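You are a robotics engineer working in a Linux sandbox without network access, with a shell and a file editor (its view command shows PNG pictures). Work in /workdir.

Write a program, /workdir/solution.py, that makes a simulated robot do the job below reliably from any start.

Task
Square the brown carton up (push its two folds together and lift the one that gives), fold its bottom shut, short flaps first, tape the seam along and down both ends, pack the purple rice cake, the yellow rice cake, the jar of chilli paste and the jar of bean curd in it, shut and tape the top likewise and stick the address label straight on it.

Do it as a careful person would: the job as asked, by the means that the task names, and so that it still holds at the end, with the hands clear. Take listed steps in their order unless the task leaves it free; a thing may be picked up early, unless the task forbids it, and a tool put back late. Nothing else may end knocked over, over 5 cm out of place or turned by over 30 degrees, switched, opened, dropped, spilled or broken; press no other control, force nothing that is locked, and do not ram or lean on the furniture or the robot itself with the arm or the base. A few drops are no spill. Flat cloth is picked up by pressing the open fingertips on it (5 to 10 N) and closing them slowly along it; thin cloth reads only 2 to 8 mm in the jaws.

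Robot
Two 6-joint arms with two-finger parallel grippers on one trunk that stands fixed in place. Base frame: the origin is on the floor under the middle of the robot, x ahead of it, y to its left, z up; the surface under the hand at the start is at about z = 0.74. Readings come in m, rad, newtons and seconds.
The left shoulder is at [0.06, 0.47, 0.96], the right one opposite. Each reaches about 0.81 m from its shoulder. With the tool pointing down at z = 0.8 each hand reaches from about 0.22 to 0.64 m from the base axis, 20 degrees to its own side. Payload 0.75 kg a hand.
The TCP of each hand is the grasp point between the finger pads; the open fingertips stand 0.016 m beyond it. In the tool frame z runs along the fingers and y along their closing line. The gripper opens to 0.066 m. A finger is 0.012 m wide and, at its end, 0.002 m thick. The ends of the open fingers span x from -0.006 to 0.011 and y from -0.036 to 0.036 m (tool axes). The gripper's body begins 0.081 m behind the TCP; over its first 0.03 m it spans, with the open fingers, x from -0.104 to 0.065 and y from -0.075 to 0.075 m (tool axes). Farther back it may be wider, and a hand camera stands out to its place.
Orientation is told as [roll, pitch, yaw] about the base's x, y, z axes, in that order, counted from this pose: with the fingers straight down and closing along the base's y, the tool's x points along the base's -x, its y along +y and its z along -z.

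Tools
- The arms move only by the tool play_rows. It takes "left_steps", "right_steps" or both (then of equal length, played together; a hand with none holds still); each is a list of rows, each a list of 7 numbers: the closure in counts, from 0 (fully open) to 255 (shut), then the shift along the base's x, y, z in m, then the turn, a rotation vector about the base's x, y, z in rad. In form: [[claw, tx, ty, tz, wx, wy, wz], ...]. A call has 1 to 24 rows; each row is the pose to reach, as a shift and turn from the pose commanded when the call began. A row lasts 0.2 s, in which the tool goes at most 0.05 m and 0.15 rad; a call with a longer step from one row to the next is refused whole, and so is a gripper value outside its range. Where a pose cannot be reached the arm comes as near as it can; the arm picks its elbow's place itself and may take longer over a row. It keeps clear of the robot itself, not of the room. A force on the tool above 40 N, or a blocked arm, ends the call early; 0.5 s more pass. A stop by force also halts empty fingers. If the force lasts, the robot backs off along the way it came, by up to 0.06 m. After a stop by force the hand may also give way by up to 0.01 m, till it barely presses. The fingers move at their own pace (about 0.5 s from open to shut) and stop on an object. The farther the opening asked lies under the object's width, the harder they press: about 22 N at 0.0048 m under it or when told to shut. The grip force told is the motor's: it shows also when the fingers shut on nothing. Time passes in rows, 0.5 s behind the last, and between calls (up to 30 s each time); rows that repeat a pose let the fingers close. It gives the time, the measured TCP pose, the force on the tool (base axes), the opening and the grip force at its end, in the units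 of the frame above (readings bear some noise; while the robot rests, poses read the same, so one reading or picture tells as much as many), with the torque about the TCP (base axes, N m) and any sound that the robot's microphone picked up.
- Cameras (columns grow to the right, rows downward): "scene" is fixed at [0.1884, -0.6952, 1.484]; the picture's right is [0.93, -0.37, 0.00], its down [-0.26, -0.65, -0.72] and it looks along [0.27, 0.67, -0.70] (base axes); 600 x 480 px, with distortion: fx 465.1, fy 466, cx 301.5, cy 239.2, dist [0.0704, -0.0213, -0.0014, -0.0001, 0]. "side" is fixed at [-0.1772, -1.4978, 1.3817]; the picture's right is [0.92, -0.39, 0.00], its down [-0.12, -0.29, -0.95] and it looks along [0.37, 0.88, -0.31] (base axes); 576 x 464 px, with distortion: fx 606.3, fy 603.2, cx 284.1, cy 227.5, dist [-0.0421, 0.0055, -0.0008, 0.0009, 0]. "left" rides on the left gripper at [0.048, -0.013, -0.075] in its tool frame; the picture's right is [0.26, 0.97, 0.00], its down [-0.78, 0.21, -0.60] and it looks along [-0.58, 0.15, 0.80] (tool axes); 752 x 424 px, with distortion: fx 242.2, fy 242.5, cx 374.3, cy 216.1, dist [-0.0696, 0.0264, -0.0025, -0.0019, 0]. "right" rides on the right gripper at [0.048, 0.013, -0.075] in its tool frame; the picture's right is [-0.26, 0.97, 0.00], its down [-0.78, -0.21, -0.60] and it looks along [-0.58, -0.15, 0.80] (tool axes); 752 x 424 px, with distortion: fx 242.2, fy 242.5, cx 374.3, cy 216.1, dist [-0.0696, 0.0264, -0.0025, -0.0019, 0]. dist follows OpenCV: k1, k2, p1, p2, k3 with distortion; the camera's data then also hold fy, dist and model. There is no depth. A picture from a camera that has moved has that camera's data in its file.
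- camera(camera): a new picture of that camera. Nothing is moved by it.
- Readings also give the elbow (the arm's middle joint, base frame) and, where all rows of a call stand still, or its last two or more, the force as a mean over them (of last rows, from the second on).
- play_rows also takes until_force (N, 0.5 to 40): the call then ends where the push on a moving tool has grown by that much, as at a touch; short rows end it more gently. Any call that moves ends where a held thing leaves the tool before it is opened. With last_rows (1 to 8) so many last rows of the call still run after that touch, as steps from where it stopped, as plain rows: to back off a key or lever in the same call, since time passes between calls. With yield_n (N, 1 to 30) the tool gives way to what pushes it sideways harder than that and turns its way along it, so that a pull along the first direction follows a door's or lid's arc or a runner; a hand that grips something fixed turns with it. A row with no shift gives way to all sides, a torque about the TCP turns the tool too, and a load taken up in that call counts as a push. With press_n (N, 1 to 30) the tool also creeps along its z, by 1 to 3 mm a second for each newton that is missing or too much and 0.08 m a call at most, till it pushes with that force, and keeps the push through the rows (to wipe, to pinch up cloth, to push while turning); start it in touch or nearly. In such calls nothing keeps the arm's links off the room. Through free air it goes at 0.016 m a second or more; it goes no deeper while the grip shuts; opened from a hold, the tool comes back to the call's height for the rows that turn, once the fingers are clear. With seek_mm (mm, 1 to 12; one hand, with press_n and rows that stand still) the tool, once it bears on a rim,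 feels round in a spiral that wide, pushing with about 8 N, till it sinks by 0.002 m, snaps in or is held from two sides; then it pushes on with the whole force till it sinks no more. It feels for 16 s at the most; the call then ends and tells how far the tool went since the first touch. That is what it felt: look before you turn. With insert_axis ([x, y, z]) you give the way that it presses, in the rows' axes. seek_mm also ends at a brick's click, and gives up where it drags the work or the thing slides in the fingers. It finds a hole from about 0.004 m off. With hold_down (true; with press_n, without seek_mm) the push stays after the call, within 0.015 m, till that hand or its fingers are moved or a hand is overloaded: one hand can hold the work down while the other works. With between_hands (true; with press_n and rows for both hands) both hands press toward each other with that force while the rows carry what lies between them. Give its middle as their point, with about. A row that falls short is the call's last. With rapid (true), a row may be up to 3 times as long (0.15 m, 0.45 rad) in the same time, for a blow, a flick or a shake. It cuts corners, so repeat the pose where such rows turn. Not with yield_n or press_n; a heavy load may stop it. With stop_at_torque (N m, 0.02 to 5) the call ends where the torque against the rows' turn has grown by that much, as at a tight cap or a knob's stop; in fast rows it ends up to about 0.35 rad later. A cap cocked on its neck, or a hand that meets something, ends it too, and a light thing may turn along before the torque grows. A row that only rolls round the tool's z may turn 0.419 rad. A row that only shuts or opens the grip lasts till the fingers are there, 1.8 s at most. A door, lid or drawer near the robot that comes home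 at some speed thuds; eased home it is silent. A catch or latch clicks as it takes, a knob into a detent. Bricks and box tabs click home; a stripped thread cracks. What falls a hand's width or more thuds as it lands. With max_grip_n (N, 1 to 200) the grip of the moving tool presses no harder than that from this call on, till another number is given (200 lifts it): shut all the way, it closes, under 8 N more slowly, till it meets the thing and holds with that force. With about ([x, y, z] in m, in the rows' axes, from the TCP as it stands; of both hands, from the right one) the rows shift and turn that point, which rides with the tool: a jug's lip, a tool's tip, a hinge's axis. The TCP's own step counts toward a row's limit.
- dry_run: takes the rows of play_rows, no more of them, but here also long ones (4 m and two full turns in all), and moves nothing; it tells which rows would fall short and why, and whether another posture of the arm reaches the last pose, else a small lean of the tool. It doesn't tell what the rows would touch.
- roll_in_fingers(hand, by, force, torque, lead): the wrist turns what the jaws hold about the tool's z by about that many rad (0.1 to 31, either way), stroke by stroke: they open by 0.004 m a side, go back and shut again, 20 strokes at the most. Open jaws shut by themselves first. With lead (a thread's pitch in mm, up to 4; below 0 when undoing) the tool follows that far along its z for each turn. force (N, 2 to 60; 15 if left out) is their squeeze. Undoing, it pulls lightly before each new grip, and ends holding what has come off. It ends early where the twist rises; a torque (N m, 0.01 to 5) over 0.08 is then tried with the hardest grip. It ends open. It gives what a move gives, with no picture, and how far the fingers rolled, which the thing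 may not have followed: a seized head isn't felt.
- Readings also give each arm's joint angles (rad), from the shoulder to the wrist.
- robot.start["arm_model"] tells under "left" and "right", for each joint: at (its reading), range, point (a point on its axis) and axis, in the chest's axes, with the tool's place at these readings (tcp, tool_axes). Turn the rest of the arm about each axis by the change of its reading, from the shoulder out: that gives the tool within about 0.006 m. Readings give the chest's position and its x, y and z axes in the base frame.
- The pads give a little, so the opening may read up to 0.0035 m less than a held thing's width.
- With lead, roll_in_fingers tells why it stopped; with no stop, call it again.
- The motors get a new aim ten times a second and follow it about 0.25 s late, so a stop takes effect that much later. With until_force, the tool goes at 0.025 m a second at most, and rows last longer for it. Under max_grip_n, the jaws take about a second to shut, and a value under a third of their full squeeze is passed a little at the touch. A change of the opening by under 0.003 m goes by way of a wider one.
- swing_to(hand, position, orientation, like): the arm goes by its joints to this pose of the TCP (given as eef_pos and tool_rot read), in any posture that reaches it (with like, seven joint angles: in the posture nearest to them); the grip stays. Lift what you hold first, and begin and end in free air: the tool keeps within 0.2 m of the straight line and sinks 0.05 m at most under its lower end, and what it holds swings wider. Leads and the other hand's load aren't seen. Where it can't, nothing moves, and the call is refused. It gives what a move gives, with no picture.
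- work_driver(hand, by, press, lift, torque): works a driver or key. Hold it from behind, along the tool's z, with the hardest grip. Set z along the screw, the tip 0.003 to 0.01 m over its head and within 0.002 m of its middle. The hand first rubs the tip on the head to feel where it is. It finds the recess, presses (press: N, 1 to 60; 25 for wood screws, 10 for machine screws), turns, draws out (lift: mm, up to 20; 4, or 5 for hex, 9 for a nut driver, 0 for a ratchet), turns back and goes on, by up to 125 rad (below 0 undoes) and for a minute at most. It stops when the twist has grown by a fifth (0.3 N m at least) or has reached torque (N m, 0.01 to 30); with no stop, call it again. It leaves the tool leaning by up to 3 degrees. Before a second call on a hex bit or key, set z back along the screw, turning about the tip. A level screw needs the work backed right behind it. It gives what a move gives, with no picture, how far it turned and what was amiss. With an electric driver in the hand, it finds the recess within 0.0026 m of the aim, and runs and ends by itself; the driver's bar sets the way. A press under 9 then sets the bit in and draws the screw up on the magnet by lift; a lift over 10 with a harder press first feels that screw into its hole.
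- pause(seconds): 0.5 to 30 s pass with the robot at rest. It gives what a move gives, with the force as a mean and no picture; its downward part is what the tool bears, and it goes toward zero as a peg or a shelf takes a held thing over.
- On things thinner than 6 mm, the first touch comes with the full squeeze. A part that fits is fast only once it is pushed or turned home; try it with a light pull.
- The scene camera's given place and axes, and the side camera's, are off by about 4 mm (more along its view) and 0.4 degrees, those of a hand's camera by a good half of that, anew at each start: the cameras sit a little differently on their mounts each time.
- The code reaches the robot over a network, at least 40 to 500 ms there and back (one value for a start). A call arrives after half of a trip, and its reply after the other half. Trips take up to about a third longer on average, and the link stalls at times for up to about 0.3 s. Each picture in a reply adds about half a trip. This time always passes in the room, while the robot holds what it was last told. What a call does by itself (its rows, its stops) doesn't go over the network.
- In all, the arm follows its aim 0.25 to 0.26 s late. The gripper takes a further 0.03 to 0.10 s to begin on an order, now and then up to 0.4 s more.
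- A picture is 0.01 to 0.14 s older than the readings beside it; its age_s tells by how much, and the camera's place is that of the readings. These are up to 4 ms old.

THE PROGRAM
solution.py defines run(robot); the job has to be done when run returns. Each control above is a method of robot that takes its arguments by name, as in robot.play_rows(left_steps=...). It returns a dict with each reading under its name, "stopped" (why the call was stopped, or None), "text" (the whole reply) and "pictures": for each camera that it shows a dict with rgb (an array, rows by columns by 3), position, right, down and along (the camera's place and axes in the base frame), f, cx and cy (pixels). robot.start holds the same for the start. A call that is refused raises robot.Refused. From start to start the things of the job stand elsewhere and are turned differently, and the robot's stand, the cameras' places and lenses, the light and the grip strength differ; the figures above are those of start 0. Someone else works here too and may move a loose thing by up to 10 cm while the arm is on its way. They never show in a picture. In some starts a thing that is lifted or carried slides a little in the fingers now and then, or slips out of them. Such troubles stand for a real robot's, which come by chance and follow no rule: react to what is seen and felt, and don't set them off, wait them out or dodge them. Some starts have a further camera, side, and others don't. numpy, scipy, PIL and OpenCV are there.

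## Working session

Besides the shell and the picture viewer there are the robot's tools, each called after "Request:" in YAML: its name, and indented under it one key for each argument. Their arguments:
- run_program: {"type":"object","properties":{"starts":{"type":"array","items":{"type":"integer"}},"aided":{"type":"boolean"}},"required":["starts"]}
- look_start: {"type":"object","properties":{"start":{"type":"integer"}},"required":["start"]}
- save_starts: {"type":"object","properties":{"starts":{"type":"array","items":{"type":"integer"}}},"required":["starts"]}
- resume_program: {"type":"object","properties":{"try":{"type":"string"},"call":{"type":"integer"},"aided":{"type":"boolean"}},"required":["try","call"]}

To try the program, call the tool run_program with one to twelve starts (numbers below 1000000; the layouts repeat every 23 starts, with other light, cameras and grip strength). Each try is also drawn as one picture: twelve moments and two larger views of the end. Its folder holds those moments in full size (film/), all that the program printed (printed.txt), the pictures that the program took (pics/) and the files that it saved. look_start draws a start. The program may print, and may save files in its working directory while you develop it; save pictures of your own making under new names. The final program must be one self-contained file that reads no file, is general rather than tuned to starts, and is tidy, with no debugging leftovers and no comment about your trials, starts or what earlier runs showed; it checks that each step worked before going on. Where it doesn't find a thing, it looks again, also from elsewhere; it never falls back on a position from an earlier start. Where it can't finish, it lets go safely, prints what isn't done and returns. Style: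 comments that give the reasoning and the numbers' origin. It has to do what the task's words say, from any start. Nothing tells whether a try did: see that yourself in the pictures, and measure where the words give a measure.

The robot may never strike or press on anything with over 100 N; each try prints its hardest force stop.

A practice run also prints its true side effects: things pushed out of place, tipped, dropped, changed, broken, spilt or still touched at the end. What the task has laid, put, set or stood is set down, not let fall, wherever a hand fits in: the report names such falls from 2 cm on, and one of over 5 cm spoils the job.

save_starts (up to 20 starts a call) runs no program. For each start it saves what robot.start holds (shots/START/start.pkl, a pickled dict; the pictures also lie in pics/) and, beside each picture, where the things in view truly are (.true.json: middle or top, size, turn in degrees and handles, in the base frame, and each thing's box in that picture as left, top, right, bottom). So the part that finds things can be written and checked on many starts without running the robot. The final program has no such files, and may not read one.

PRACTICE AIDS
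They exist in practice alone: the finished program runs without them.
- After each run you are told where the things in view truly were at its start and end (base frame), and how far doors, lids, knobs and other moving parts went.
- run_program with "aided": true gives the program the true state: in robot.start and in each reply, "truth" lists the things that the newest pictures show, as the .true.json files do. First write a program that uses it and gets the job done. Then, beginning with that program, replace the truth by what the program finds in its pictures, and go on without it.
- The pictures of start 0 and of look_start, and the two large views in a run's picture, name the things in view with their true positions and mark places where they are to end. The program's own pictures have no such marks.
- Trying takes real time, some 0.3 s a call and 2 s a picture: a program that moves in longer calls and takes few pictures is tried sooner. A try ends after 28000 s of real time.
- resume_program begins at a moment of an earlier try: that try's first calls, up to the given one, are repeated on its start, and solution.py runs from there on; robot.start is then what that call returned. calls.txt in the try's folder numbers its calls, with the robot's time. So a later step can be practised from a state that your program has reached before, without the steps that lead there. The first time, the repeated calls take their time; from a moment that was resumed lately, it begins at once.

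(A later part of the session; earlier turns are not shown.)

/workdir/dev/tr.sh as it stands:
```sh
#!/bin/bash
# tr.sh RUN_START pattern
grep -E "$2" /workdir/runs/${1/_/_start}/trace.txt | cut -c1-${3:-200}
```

```bash
cd /workdir && dev/tr.sh 085_47 'true (roll|lay)|align|hold:|bare' 170 | awk '$1>940 && $1<1080' | sed -E "s/array//; s/ +/ /g"; echo; dev/tr.sh 085_36 'true (roll|lay)|align|hold:|bare|FAILED' 170 | sed -E "s/array//; s/ +/ /g" | head -64
```

```text
 941 true roll_on_wall:163 ('135,-6,-15', ([-2., -1.]), -20) w23.9 ('368,-94,797', 90) 
 949 true roll_on_wall:162 ('135,-2,-35', ([ 1., -3.]), -22) w24.6 ('368,-94,797', 90) 
 954 true roll_on_wall:163 ('134,-4,-19', ([ 1., -3.]), -22) w24.8 ('368,-94,797', 90) 
 960 true lay_top:182 ('71,-2,12', ([-5., 1.]), 7) w21.8 ('368,-94,797', 90) 
 962 true lay_top:182 ('71,-9,12', ([-5., 2.]), 7) w21.8 ('368,-94,797', 90) 
 962 alignR moved -7,-12,0 left over -3,0,-9 true ('71,-9,12', 7)
 967 true lay_top:182 ('80,4,12', ([-4., 0.]), 7) w21.8 ('368,-94,797', 90) 
 968 true lay_top:182 ('78,2,12', ([-6., 0.]), 6) w21.8 ('368,-94,797', 90) 
 968 alignR moved 5,-6,0 left over -10,1,-7 true ('78,2,12', 6)
 978 true lay_top:189 ('49,3,12', ([-8., 0.]), 7) w21.8 ('368,-94,797', 90) 
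 985 true lay_top:191 ('-92,9,12', ([-8., 0.]), 12) w21.8 ('368,-94,797', 90) 
 993 #538 hold:157 l p453.8,13.1,855.2 e-4,1,-2 F-2,5,14 w66
 993 #539 hold:158 l p453.9,13.1,854.9 e-4,1,-1 F-1,4,20 w66
1000 true lay_near_wall:204 ('-76,-6,12', ([-7., -0.]), 63) w23.0 ('368,-94,797', 90) 
1002 true lay_near_wall:204 ('-78,-6,11', ([-8., 0.]), 62) w23.0 ('368,-94,797', 90) 
1008 #548 hold:157 l p423.8,-31.5,855.8 e-4,2,-2 F-3,6,14 w66
1009 #549 hold:158 l p423.9,-31.4,855.5 e-4,3,0 F-4,8,21 w66
1012 true roll_on_wall:162 ('-140,-8,-42', ([-15., 0.]), 49) w23.8 ('368,-95,797', 90) 
1014 true roll_on_wall:162 ('-139,-11,-45', ([-17., 0.]), 47) w24.1 ('368,-95,797', 90) 
1015 true roll_on_wall:162 ('-139,-11,-45', ([-17., 0.]), 47) w24.1 ('368,-95,797', 90) 
1020 true roll_on_wall:163 ('-140,-19,-15', ([-22., 1.]), 45) w24.8 ('368,-95,797', 90) 
1025 true roll_on_wall:162 ('-140,-30,-50', ([-17., 1.]), 46) w24.2 ('368,-95,797', 90) 
1030 true roll_on_wall:163 ('-141,-39,-16', ([-22., 2.]), 44) w25.0 ('368,-95,797', 90) 
1036 true lay_near_wall:216 ('-141,-29,-69', ([-20., 1.]), 46) w24.2 ('368,-95,797', 90) 
1039 true lay_near_wall:217 ('-163,-48,-44', ([-21., 16.]), 13) w25.2 ('368,-95,797', 90) 
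1076 #585 bare_spots:246 l p315.7,43.7,854.4 e0,1,0 F1,-2,0 w66 | r p520.3,-88.9,852.4 e0,-6,-2 F-4,-2,0 w66
1076 bare ['-122,-12']
1076 (tape_shut:276) the tape leaves a part of the seam bare

 25 FAILED in clear Failed('the left hand cannot reach [0.264 0.185 0.777]') goods:172 goods:160 goods:115 core:243
 116 #71 take_hold:126 l p426.0,42.8,810.3 e-1,-1,0 F-3,3,0 w31 | r p392.3,-338.6,903.5 e0,0,-3 F0,0,1 w66
 118 #72 take_hold:127 l p425.5,41.2,747.3 e-1,0,-1 F1,0,1 w31 | r p392.2,-339.5,842.2 e0,-1,-2 F0,1,2 w66
 119 #73 take_hold:128 l p426.3,41.0,745.6 e0,3,6 F-8,11,21 w32
 120 #74 take_hold:128 l p425.7,41.2,745.5 e-1,3,0 F-3,5,8 w31
 122 #75 take_hold:129 l p431.3,34.5,745.8 e6,11,0 F-7,11,8 w31 | r p398.2,-302.2,835.3 e2,-3,-1 F-4,-4,2 w66
 412 #226 hold:157 l p303.1,-16.0,941.5 e0,1,2 F0,-1,10 w65
 413 #227 hold:158 l p303.4,-16.3,940.0 e0,0,2 F-1,-1,15 w65
 416 align moved 6,9,3 left over 1,2,-1 true ('165,14,36', 11)
 426 true roll_on_wall:162 ('136,1,-58', ([ 2., -3.]), -17) w23.5 ('331,-150,881', 90) 
 429 true roll_on_wall:163 ('139,-10,-23', ([ 9., -2.]), -13) w25.4 ('331,-150,881', 90) 
 438 true roll_on_wall:162 ('138,-17,-47', ([16., 0.]), -13) w28.2 ('331,-150,881', 90) 
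 440 true roll_on_wall:162 ('140,-20,-50', ([16., 2.]), -11) w29.6 ('330,-150,881', 90) 
 441 true roll_on_wall:162 ('138,-21,-49', ([18., 3.]), -9) w31.3 ('330,-151,881', 90) 
 442 true roll_on_wall:162 ('138,-19,-49', ([16., 3.]), -8) w32.0 ('330,-151,881', 90) 
 443 true roll_on_wall:162 ('139,-18,-50', ([16., 3.]), -7) w32.8 ('329,-151,881', 90) 
 448 true roll_on_wall:163 ('138,-25,-37', ([14., 8.]), -3) w36.3 ('329,-151,881', 90) 
 455 true lay_top:182 ('88,-27,14', ([2., 6.]), 15) w21.6 ('330,-151,881', 90) 
 456 true lay_top:182 ('89,-31,15', ([1., 8.]), 15) w21.6 ('330,-151,881', 90) 
 456 alignR moved 4,-37,0 left over 1,-1,-14 true ('89,-31,15', 15)
 462 true lay_top:182 ('86,12,13', ([ 0., -2.]), 16) w21.6 ('330,-150,881', 90) 
 464 true lay_top:182 ('87,9,13', ([ 2., -0.]), 16) w21.6 ('330,-150,881', 90) 
 464 alignR moved 0,-2,0 left over 4,-1,-17 true ('86,9,13', 15)
 474 true lay_top:189 ('69,-2,13', ([-0., 1.]), 18) w21.6 ('330,-150,881', 90) 
 481 true lay_top:191 ('-65,1,13', ([-1., 1.]), 24) w21.8 ('330,-150,881', 90) 
 489 #284 hold:157 l p419.4,-22.8,944.1 e-4,-3,4 F-2,2,16 w66
 489 #285 hold:157 l p420.0,-21.3,944.2 e-3,-1,0 F-2,2,7 w66
 490 #286 hold:158 l p419.8,-21.7,943.9 e-4,-2,2 F0,-1,17 w66
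 498 true lay_near_wall:204 ('-69,2,13', ([-2., -0.]), 72) w22.7 ('329,-151,881', 90) 
 499 true lay_near_wall:204 ('-68,2,14', ([-2., -0.]), 73) w22.9 ('329,-151,881', 90) 
 500 true lay_near_wall:204 ('-67,3,13', ([-2., 0.]), 74) w23.1 ('329,-151,881', 90) 
 506 #297 hold:157 l p391.6,-71.5,943.2 e-6,-3,3 F-2,3,15 w66
 507 #298 hold:157 l p392.5,-70.6,943.6 e-5,-2,0 F-2,1,8 w66
 508 #299 hold:158 l p392.3,-71.1,943.3 e-5,-3,2 F0,1,17 w66
 512 true roll_on_wall:162 ('-137,-8,-60', ([-16., -6.]), 55) w25.9 ('328,-152,881', 90) 
 513 true roll_on_wall:162 ('-137,-11,-64', ([-19., -7.]), 53) w27.1 ('328,-152,881', 90) 
 514 true roll_on_wall:162 ('-137,-12,-63', ([-19., -7.]), 53) w27.1 ('328,-152,881', 90) 
 519 true roll_on_wall:163 ('-137,-13,-34', ([-20., -7.]), 51) w27.7 ('328,-152,881', 90) 
 524 true roll_on_wall:162 ('-137,-33,-67', ([-20., -6.]), 51) w27.5 ('328,-152,881', 90) 
 529 true roll_on_wall:163 ('-140,-33,-37', ([-21., -6.]), 50) w27.7 ('328,-152,881', 90) 
 535 true lay_near_wall:216 ('-138,-29,-99', ([-22., -6.]), 50) w27.9 ('328,-152,881', 90) 
 538 true lay_near_wall:217 ('-168,-22,-63', ([-18., 4.]), 19) w27.9 ('329,-152,881', 90) 
 578 #335 bare_spots:246 l p256.1,-1.8,934.9 e0,0,-2 F2,-3,0 w66 | r p470.3,-118.1,936.8 e2,-4,0 F-4,-1,-1 w66
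 578 bare ['-122,-12', '-122,-30']
 578 (tape_shut:276) the tape leaves a part of the seam bare
 578 FAILED in tape1 tape:276
 638 #372 hold:157 l p294.7,-15.4,940.2 e-5,-1,0 F-2,2,12 w66
 638 #373 hold:158 l p294.7,-15.5,940.1 e-5,-2,2 F-3,3,18 w66
 642 align moved 6,10,2 left over 2,-3,-1 true ('168,13,35', 11)
 648 true roll_on_wall:162 ('137,-1,-56', ([-2., -3.]), -17) w23.5 ('326,-141,881', 90) 
 651 true roll_on_wall:163 ('138,-12,-11', ([ 8., -3.]), -14) w25.0 ('326,-141,881', 90) 
 660 true roll_on_wall:162 ('139,-22,-44', ([17., 1.]), -14) w27.7 ('327,-141,881', 90) 
 662 true roll_on_wall:162 ('138,-26,-46', ([17., 2.]), -11) w29.9 ('327,-141,881', 90) 
 663 true roll_on_wall:162 ('139,-25,-45', ([16., 3.]), -9) w31.0 ('327,-141,881', 90) 
 664 true roll_on_wall:162 ('138,-25,-45', ([16., 3.]), -8) w31.8 ('327,-141,881', 90) 
 668 true roll_on_wall:163 ('138,-32,-33', ([16., 7.]), -4) w35.5 ('327,-141,881', 90) 
 675 true lay_top:182 ('84,-29,14', ([1., 4.]), 15) w21.6 ('327,-142,881', 90) 
 677 true lay_top:182 ('86,-29,14', ([2., 5.]), 15) w21.6 ('327,-142,881', 90) 
 677 alignR moved 6,-27,0 left over -1,-3,-14 true ('86,-29,14', 15)
 683 true lay_top:182 ('85,4,13', ([ 1., -2.]), 16) w21.6 ('327,-142,881', 90) 
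 684 true lay_top:182 ('83,1,13', ([ 3., -0.]), 15) w21.6 ('327,-142,881', 90) 
 684 alignR moved 0,2,0 left over -3,-3,-16 true ('83,1,13', 15)
 696 true lay_top:189 ('64,-8,14', ([0., 4.]), 17) w21.6 ('327,-142,881', 90) 
 702 true lay_top:191 ('-71,-28,15', ([-1., 10.]), 24) w22.4 ('328,-139,881', 90) 
```

```bash
cd /workdir; ls; wc -l src/*; ls runs | tail -20
```

```text
dev
old
pics
runs
shots
solution.py
src
start0
summ.py
      0 src/__pycache__
    247 src/core.py
    342 src/eyes.py
    231 src/fold.py
    173 src/goods.py
      5 src/header.txt
     44 src/job.py
    109 src/label.py
    147 src/motion.py
     50 src/pack.py
    209 src/room.py
    189 src/sight.py
    276 src/square.py
    276 src/tape.py
   2298 total
084_start28
084_start29
084_start30
084_start31
084_start32
084_start33
084_start34
084_start35
085_start29
085_start36
085_start37
085_start38
085_start39
085_start40
085_start43
085_start44
085_start46
085_start47
085_start48
085_start53
```

```bash
cd /workdir; cat src/job.py src/tape.py
```

```text
from label import *

# ---------------------------------------------------------------- the job

STEPS = [("finding the things", Worker.survey), ("clearing the place", clear_the_place),
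         ("squaring the carton up", square_up), ("standing it on its top", stand_on_its_top),
         ("folding the bottom", fold_bottom), ("taping the bottom", tape_shut), ("turning it over", turn_over),
         ("packing", pack), ("folding the top", fold_top), ("taping the top", tape_shut), ("sticking the label on", stick_label)]
TRIES = 6


def let_go(w):
    """Draw both hands back and set down what they hold."""
    w.withdraw()
    for _ in range(2):
        try:
            if w.left.held:
                set_aside(w, w.left.held, packing_pitch(w.left.held))
            if w.right.held:
                put_gun_back(w)
            return
        except (Failed, w.robot.Refused):
            w.withdraw()


def attempt(w, name, step):
    """Each step begins with a look at how things are, so after a trouble it is simply begun anew."""
    for _ in range(TRIES):
        try:
            step(w)
            return True
        except (Failed, w.robot.Refused) as trouble:
            print("Trouble with %s: %s." % (name, trouble))
            let_go(w)
    return False


def run(robot):
    w = Worker(robot)
    for number, (name, step) in enumerate(STEPS):
        if not attempt(w, name, step):
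            print("Not done: %s." % ", ".join(name for name, _ in STEPS[number:]))
            return
    print("The carton is packed, taped and labelled.")
from pack import *

# ---------------------------------------------------------------- taping

# The fingers take the gun's handle here, leaning toward the roller; once lifted it droops between the
# pads until the handle's end rests against the hand.
GRIP_ON_GUN, PICK_LEANS, HELD_LEAN = vec(-0.05, HANDLE[1], 0), (34, 42), 54


def way_up_from(w, place):
    """Way points from the grasp on the lying gun upward, 0.02 m apart.

    The hand leans further as it rises, which keeps its wrist bent and the drooping gun level.
    The forearm cannot quite make half a turn, so the hand may have to stand a little askew."""
    first = np.interp(place.centre[0], [0.43, 0.52], PICK_LEANS)
    for askew in (0, 3, -3, 6, -6, 9, -9, 12, -12, 15, -15):
        ways = [Way(place.at(GRIP_ON_GUN[0] + 4 * up ** 2, GRIP_ON_GUN[1], GUN_HEIGHT + up),
                    turn(Z, askew) @ place.axes @ frame(lean(X, first + 200 * up), X)) for up in np.arange(6) * 0.02]
        try:
            if np.abs(np.diff([w.right.posture(way, 0.13) for way in ways], axis=0)).max() < 0.5:
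                return ways
        except Failed:
            continue
    raise Failed("the gun lies out of reach")


def hanging(w):
    """The gun with its nose down in front of the shoulder: on the way through here it never lies on its back."""
    return {w.right: Way(*w.right.fk(np.radians([5, 15, 65, 35, 75, -35]))[:2])}


def take_gun(w):
    gun, right = w.gun, w.right
    for _ in range(6):
        planned = gun.place
        ways = way_up_from(w, planned)
        w.travel({right: ways[4].moved(gap=0.06)})
        if not w.find(gun, [w.view("right", right)], 0.15, right):
            w.find_again(gun, right)
        if not gun.place.near(planned, 0.015, 6):
            continue
        w.go({right: way_up_from(w, gun.place)[2].moved(Z * 0.01)}, within=0.002)
        if not w.find(gun, [w.view("right", right)], 0.03, right):
            continue
        ways = way_up_from(w, gun.place)
        w.go({right: ways[2]}, within=0.002)
        if w.move({right: ways[1]}, step=0.01) and right.behind()[2] > -0.008 and w.move({right: ways[0]}, step=0.01):
            w.move({right: ways[0].moved(gap=0.0)}, hold=4, max_grip_n=10)
            if 0.017 < right.width < 0.027:
                # It goes back to where it was first taken from, as this hand's readings tell that.
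                w.plan.gun = w.plan.gun or gun.place
                in_hand = frame(lean(X, HELD_LEAN), X)
                points = np.vstack([part[::5] for part in GUN[1:]])
                right.carry(gun, 4.5, (vec(0.035, -0.01, 0) - GRIP_ON_GUN) @ in_hand, (points - GRIP_ON_GUN) @ in_hand)
                w.room.drop(gun.name)
                w.go({right: ways[1:4]}, step=0.012)
                w.grip(right, 0.0, max_grip_n=200)
                w.go({right: ways[4:]}, step=0.015)
                w.travel(hanging(w), pace=0.7)
                return
            w.grip(right, 0.06)
        w.go({right: ways[2:]})
    raise Failed("the gun could not be gripped")


def put_gun_back(w):
    """Its drooping nose meets the table first, which turns it level again."""
    right, ways = w.right, way_up_from(w, w.plan.gun)
    w.travel(hanging(w), pace=0.7)
    w.travel({right: ways[-1]}, pace=0.7)
    w.move({right: ways[::-1]}, step=0.01)
    right.empty()
    w.grip(right, 0.06)
    w.note(w.gun, w.plan.gun)
    w.go({right: ways[1:5]})


class Stroke:
    """The gun's way along the seam toward the robot, told as that of its roller.

    x counts from the carton's middle along the stroke, z from its top; `lean` is how far the handle leads."""

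    def __init__(self, carton):
        self.carton, self.aside = carton, 0.0
        self.in_hand = frame(lean(X, HELD_LEAN), X)
        self.roller = (ROLLER - GRIP_ON_GUN) @ self.in_hand

    def way(self, x, z, lean, push=0.0, down=0.0):
        c, s = cos_sin(lean)
        u = self.carton.place.u
        nose, blade = u * s - Z * c, Z * s + u * c
        # It is tipped sideways a little, so that the push keeps its handle against the hand.
        R, force = turn(u, 1.5) @ np.column_stack([nose, blade, np.cross(nose, blade)]) @ self.in_hand, -u * push - Z * down
        # The pads give, so the gun turns back under the push, by a radian for 18 N m.
        axle = self.in_hand[2]
        give = axle * (np.cross(self.roller, -force @ R) @ axle) / 18
        # The wrist gives too, by some 0.005 m to the right.
        return Way(self.carton.at(-x, 0.005 + self.aside, z), R, rot(give) @ self.roller, force)

    def align(self, w, rolling=False):
        """Measure where the roller truly is against the carton; returns by how much it was off.

        While it rolls on the top, its height is known."""
        right, views, behind = w.right, w.look(w.left), (GREEN, LIGHT, CREAM)
        roller, axes, seam = right.point(right.goal.point), right.R @ self.in_hand.T, self.carton.place.axes
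        if rolling:
            roller[2] = self.carton.at(z=ROLLER_RADIUS + 0.001)[2]

        def gun(_, *error):
            return [roller + seam @ error[:3] + (points - ROLLER) @ (rot(seam @ error[3:]) @ axes).T for points in GUN[:4]]

        error = w.fit_on_carton(views, gun, (0.015, 0.02, 0.002 if rolling else 0.015) + (0.06,) * 3,
                                lambda parts, box: outlines_of(views, parts, (RED, ORANGE), box, behind=behind, slack=0.04), behind, views[1:])
        if error is None:
            raise Failed("the gun does not show")
        shift = error[:3] * (1, 1, not rolling)
        self.roller = self.roller + seam @ shift @ right.R
        self.in_hand = self.in_hand @ rot(-error[3] * seam[:, 0] @ right.R)
        return np.linalg.norm(shift * (0.5, 1, 1))


def gap_between_flaps(view, carton):
    """How far to the side the gap between the raised long flaps lies; 0 if it does not show.

    Their cut edges show the corrugation, so they are two lines of high contrast some 0.035 m apart."""
    best = (0.05, 0.0)
    for slant in np.linspace(-0.09, 0.09, 13):
        lines, _ = contrast_along(view, carton.place, carton.rim + FLAP * cos_sin(np.mean(carton.long))[0], 0.06, slant)
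        for width in range(24, 50):
            pairs = np.minimum(lines[:-width], lines[width:])
            best = max(best, (pairs.max(), (pairs.argmax() + width / 2) * 0.001 - 0.06))
    return best[1]


def draw_tape(w):
    """One strip up the far wall, along the seam and down the near wall, while the left hand holds the carton.

    The tape sticks where the roller bears with some 4 N within 0.015 m of the seam; the joints' friction takes a part of
    each push. On the walls no camera sees the roller, so it goes over them more than once, a little to either side."""
    carton, (left, right) = w.carton, w.arms
    stroke = Stroke(carton)
    way, u, v = stroke.way, carton.place.u, carton.place.v
    wall, top = LENGTH / 2 + BOARD / 2 + ROLLER_RADIUS, ROLLER_RADIUS + 0.002

    def on_both_flaps(aside, height):
        return Way(carton.at(-0.08, aside, height + 0.003), frame(lean(u, 42), -Z), HEEL, gap=FULL_OPENING)

    def behind_the_gun(aside, height):
        return Way(carton.at(0.02, aside, height + 0.003), frame(lean(unit(u * 0.6 - v), 38), Z), TOE, gap=FULL_OPENING)

    def holding(brace=0.0):
        """The left hand's push, with a part against that of the roller."""
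        return u * brace - Z * 13

    def hold(way):
        """The last step goes down, so that the joints' friction adds to the push."""
        w.bear({left: way.moved(push=-Z * 9)}, 0.025)
        w.move({left: left.goal.moved(-Z * 0.002, push=holding())})

    def roll_on_wall(x, heights, lean, push):
        """Bear on an end wall at the first height and roll through the others. Returns where the wall is."""
        x += np.sign(push) * w.bear({right: way(x, heights[0], lean, push)}, 0.045)[right]
        w.move({right: [way(x, z, lean, push) for z in heights[1:]]}, step=0.005)
        return x

    def lay_far_wall():
        """The gun leans far back, so that its plate clears the rim even where it gives in the fingers."""
        for stroke.aside, push, back, heights in ((-0.006, 8, -24, (-0.048, -0.003)), (0.006, 10, -28, (-0.024, -0.05, -0.003))):
            w.go({right: [way(-wall - 0.028, 0.035, -5), way(-wall - 0.028, -0.01, -10), way(-wall - 0.022, heights[0], back)]}, within=0.003)
            w.move({left: left.goal.moved(push=holding(push / 2))})
            far = roll_on_wall(-wall, heights, back, push)
            w.move({right: way(far, 0.018, -20, 6)}, step=0.007)
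            w.move({right: way(far, 0.04, -10), left: left.goal.moved(push=holding())}, step=0.01)
        stroke.aside = 0.0

    def lay_top():
        """The gun stays upright over its roller, so that the push does not twist it in the fingers.

        The roller goes out to both edges from within, where it cannot catch on the rim."""
        for _ in range(3):
            w.go({right: way(-0.085, 0.035, 12)})
            level = top - w.bear({right: way(-0.085, top, 12, 0, 11)}, 0.03)[right]
            off = stroke.align(w, rolling=True)
            w.go({right: right.goal.moved(Z * 0.012, push=Z * 0)})
            if off < 0.008:
                break
        w.go({right: way(-0.09, level + 0.01, 12)})
        w.move({right: [way(-0.09, level, 12, 0, 11), way(-0.128, level, 12, 0, 11), way(-0.128, level + 0.015, 12), way(-0.095, level + 0.01, 12)]}, step=0.008)
        w.move({right: [way(-0.095, level, 12, 0, 11), way(-0.065, level, 14, 1, 11)]}, step=0.008)
        w.go({left: [on_both_flaps(0, 0.03), on_both_flaps(0.15, 0.05)]})
        w.move({right: way(0.075, level, 18, 1, 11)}, step=0.01)
        w.travel({left: behind_the_gun(0.105, 0.05)})
        w.go({left: behind_the_gun(0.055, 0.02)})
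        hold(behind_the_gun(0.055, 0))
        w.move({right: [way(0.124, level, 20, 1, 11), way(0.115, level + 0.018, 22)]}, step=0.008)

    def lay_near_wall():
        """The handle leads as far as the arms' plate allows, so that the roll clears the rim; tipping the
        gun back onto its blade cuts the tape. The left fingers hold in line with the push.

        Under the push the roller lies up to 0.025 m lower than it reads, so it rolls up until it is surely past the rim."""
        steep = next((angle for angle in (64, 61, 58, 55) if w.room.room_for(right, [way(wall, -0.05, angle).moved(gap=0.022)], ["carton"]) > 0), 52)
        w.go({right: way(0.085, top + 0.025, steep)})
        rim = -w.bear({right: way(0.085, top, steep, 0, 6)}, 0.035)[right]
        w.move({right: [way(x, rim + z, steep) for x, z in ((0.085, top + 0.012), (wall + 0.022, top + 0.006), (wall + 0.022, -0.015))]}, step=0.012)
        w.go({left: [behind_the_gun(0.055, 0.02), behind_the_gun(0, 0.02)]})
        hold(behind_the_gun(0, 0))
        w.move({left: left.goal.moved(push=holding(-3))})
        near = wall
        for stroke.aside in (0.008, -0.008):
            w.move({right: way(near + 0.018, rim - 0.015, steep)}, step=0.012)
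            near = roll_on_wall(near, rim + vec(-0.015, -0.048, 0.02), steep, -7)
            w.move({right: way(near + 0.018, rim + 0.025, steep)}, step=0.007)
        stroke.aside = 0.0
        w.move({right: way(near + 0.018, rim - 0.015, steep)}, step=0.012)
        w.move({right: [way(near, rim + z, steep, -8) for z in (-0.015, -0.05)]}, step=0.006)
        w.move({right: way(near, rim - 0.048, 31, -7)}, step=0.01)
        w.move({right: [way(near + 0.015, rim - 0.045, 30), way(near + 0.025, 0.05, 30)]}, step=0.01)

    # A finger has to land on each flap; the carton then centres itself under them.
    w.travel({left: on_both_flaps(0, 0.09)})
    aside = gap_between_flaps(w.view("left", left), carton) if max(carton.long) < 70 else 0.0
    w.go({left: on_both_flaps(aside, 0.062)}, within=0.002)
    w.move({left: on_both_flaps(aside, 0.03).moved(push=-Z * 5)}, step=0.01)
    hold(on_both_flaps(aside, 0))
    w.expect(long=(90, 90))
    w.travel({right: way(-wall - 0.03, 0.035, 8)}, pace=0.7)
    for _ in range(3):
        w.go({right: way(-wall - 0.03, 0.035, 8)}, within=0.003)
        if stroke.align(w) < 0.012:
            break
    lay_far_wall()
    lay_top()
    lay_near_wall()
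    w.go({right: way(0.1, 0.1, 25).moved(-v * 0.15), left: behind_the_gun(0.055, 0.08)})


def bare_spots(w):
    """The places (u, z) on the seam and down both ends where the pictures show card instead of tape."""
    carton = w.carton
    u, v = carton.place.u, carton.place.v
    views = w.stand_back(carton.at())
    w.see_carton(views, long=(90, 52))
    if min(carton.long) < 70:
        raise Failed("the tape does not hold the flaps down")
    w.travel({w.left: w.gaze(w.left, carton.at(-LENGTH / 2), u - v * 0.6, 25, 0.17),
              w.right: w.gaze(w.right, carton.at(LENGTH / 2), v - u * 0.75, 30, 0.16)})
    views += w.look(*w.arms)[1:]
    views = [Fit(carton.shape, carton.values, (0.001, 0.001) + (0.3,) * 6,
                 outlines_of([view], carton.shape(*carton.values), (BROWN, ORANGE), gun_shape(w.gun.place))).corrected(view)
             for view in views]
    spots = [(x, BOARD / 2, Z) for x in np.arange(-0.11, 0.111, 0.02)]
    spots += [(end * (LENGTH + BOARD) / 2, z, u * end) for end in (-1, 1) for z in (-0.012, -0.03, -0.046)]
    bare = []
    for x, z, normal in spots:
        # Tape is redder and less blue than the card on either side of it, where it does not glare.
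        points, votes = vec(*[carton.at(x, y, z) for y in (-0.055, -0.045, 0.045, 0.055, -0.012, -0.007, 0.007, 0.012)]), 0.0
        for view in views:
            toward = view.position - points[-1]
            card = view.sample(view.shows(BROWN, ORANGE), points, False)
            if unit(toward) @ normal > 0.25 and card[:4].sum() >= 2 and card[4:].sum() >= 3:
                warmth = view.sample(view.shade, points) @ vec(1, -1)
                more = np.median(warmth[4:][card[4:]]) - np.median(warmth[:4][card[:4]])
                votes += (1.5 if more > 0.15 else -1 if abs(more) < 0.07 else 0) * (unit(toward) @ normal) / np.linalg.norm(toward)
        if votes < 0:
            bare.append((x, z))
    return bare


def tape_shut(w):
    w.see_carton(long=(52, 90))
    take_gun(w)
    draw_tape(w)
    put_gun_back(w)
    if bare_spots(w):
        raise Failed("the tape leaves a part of the seam bare")
```

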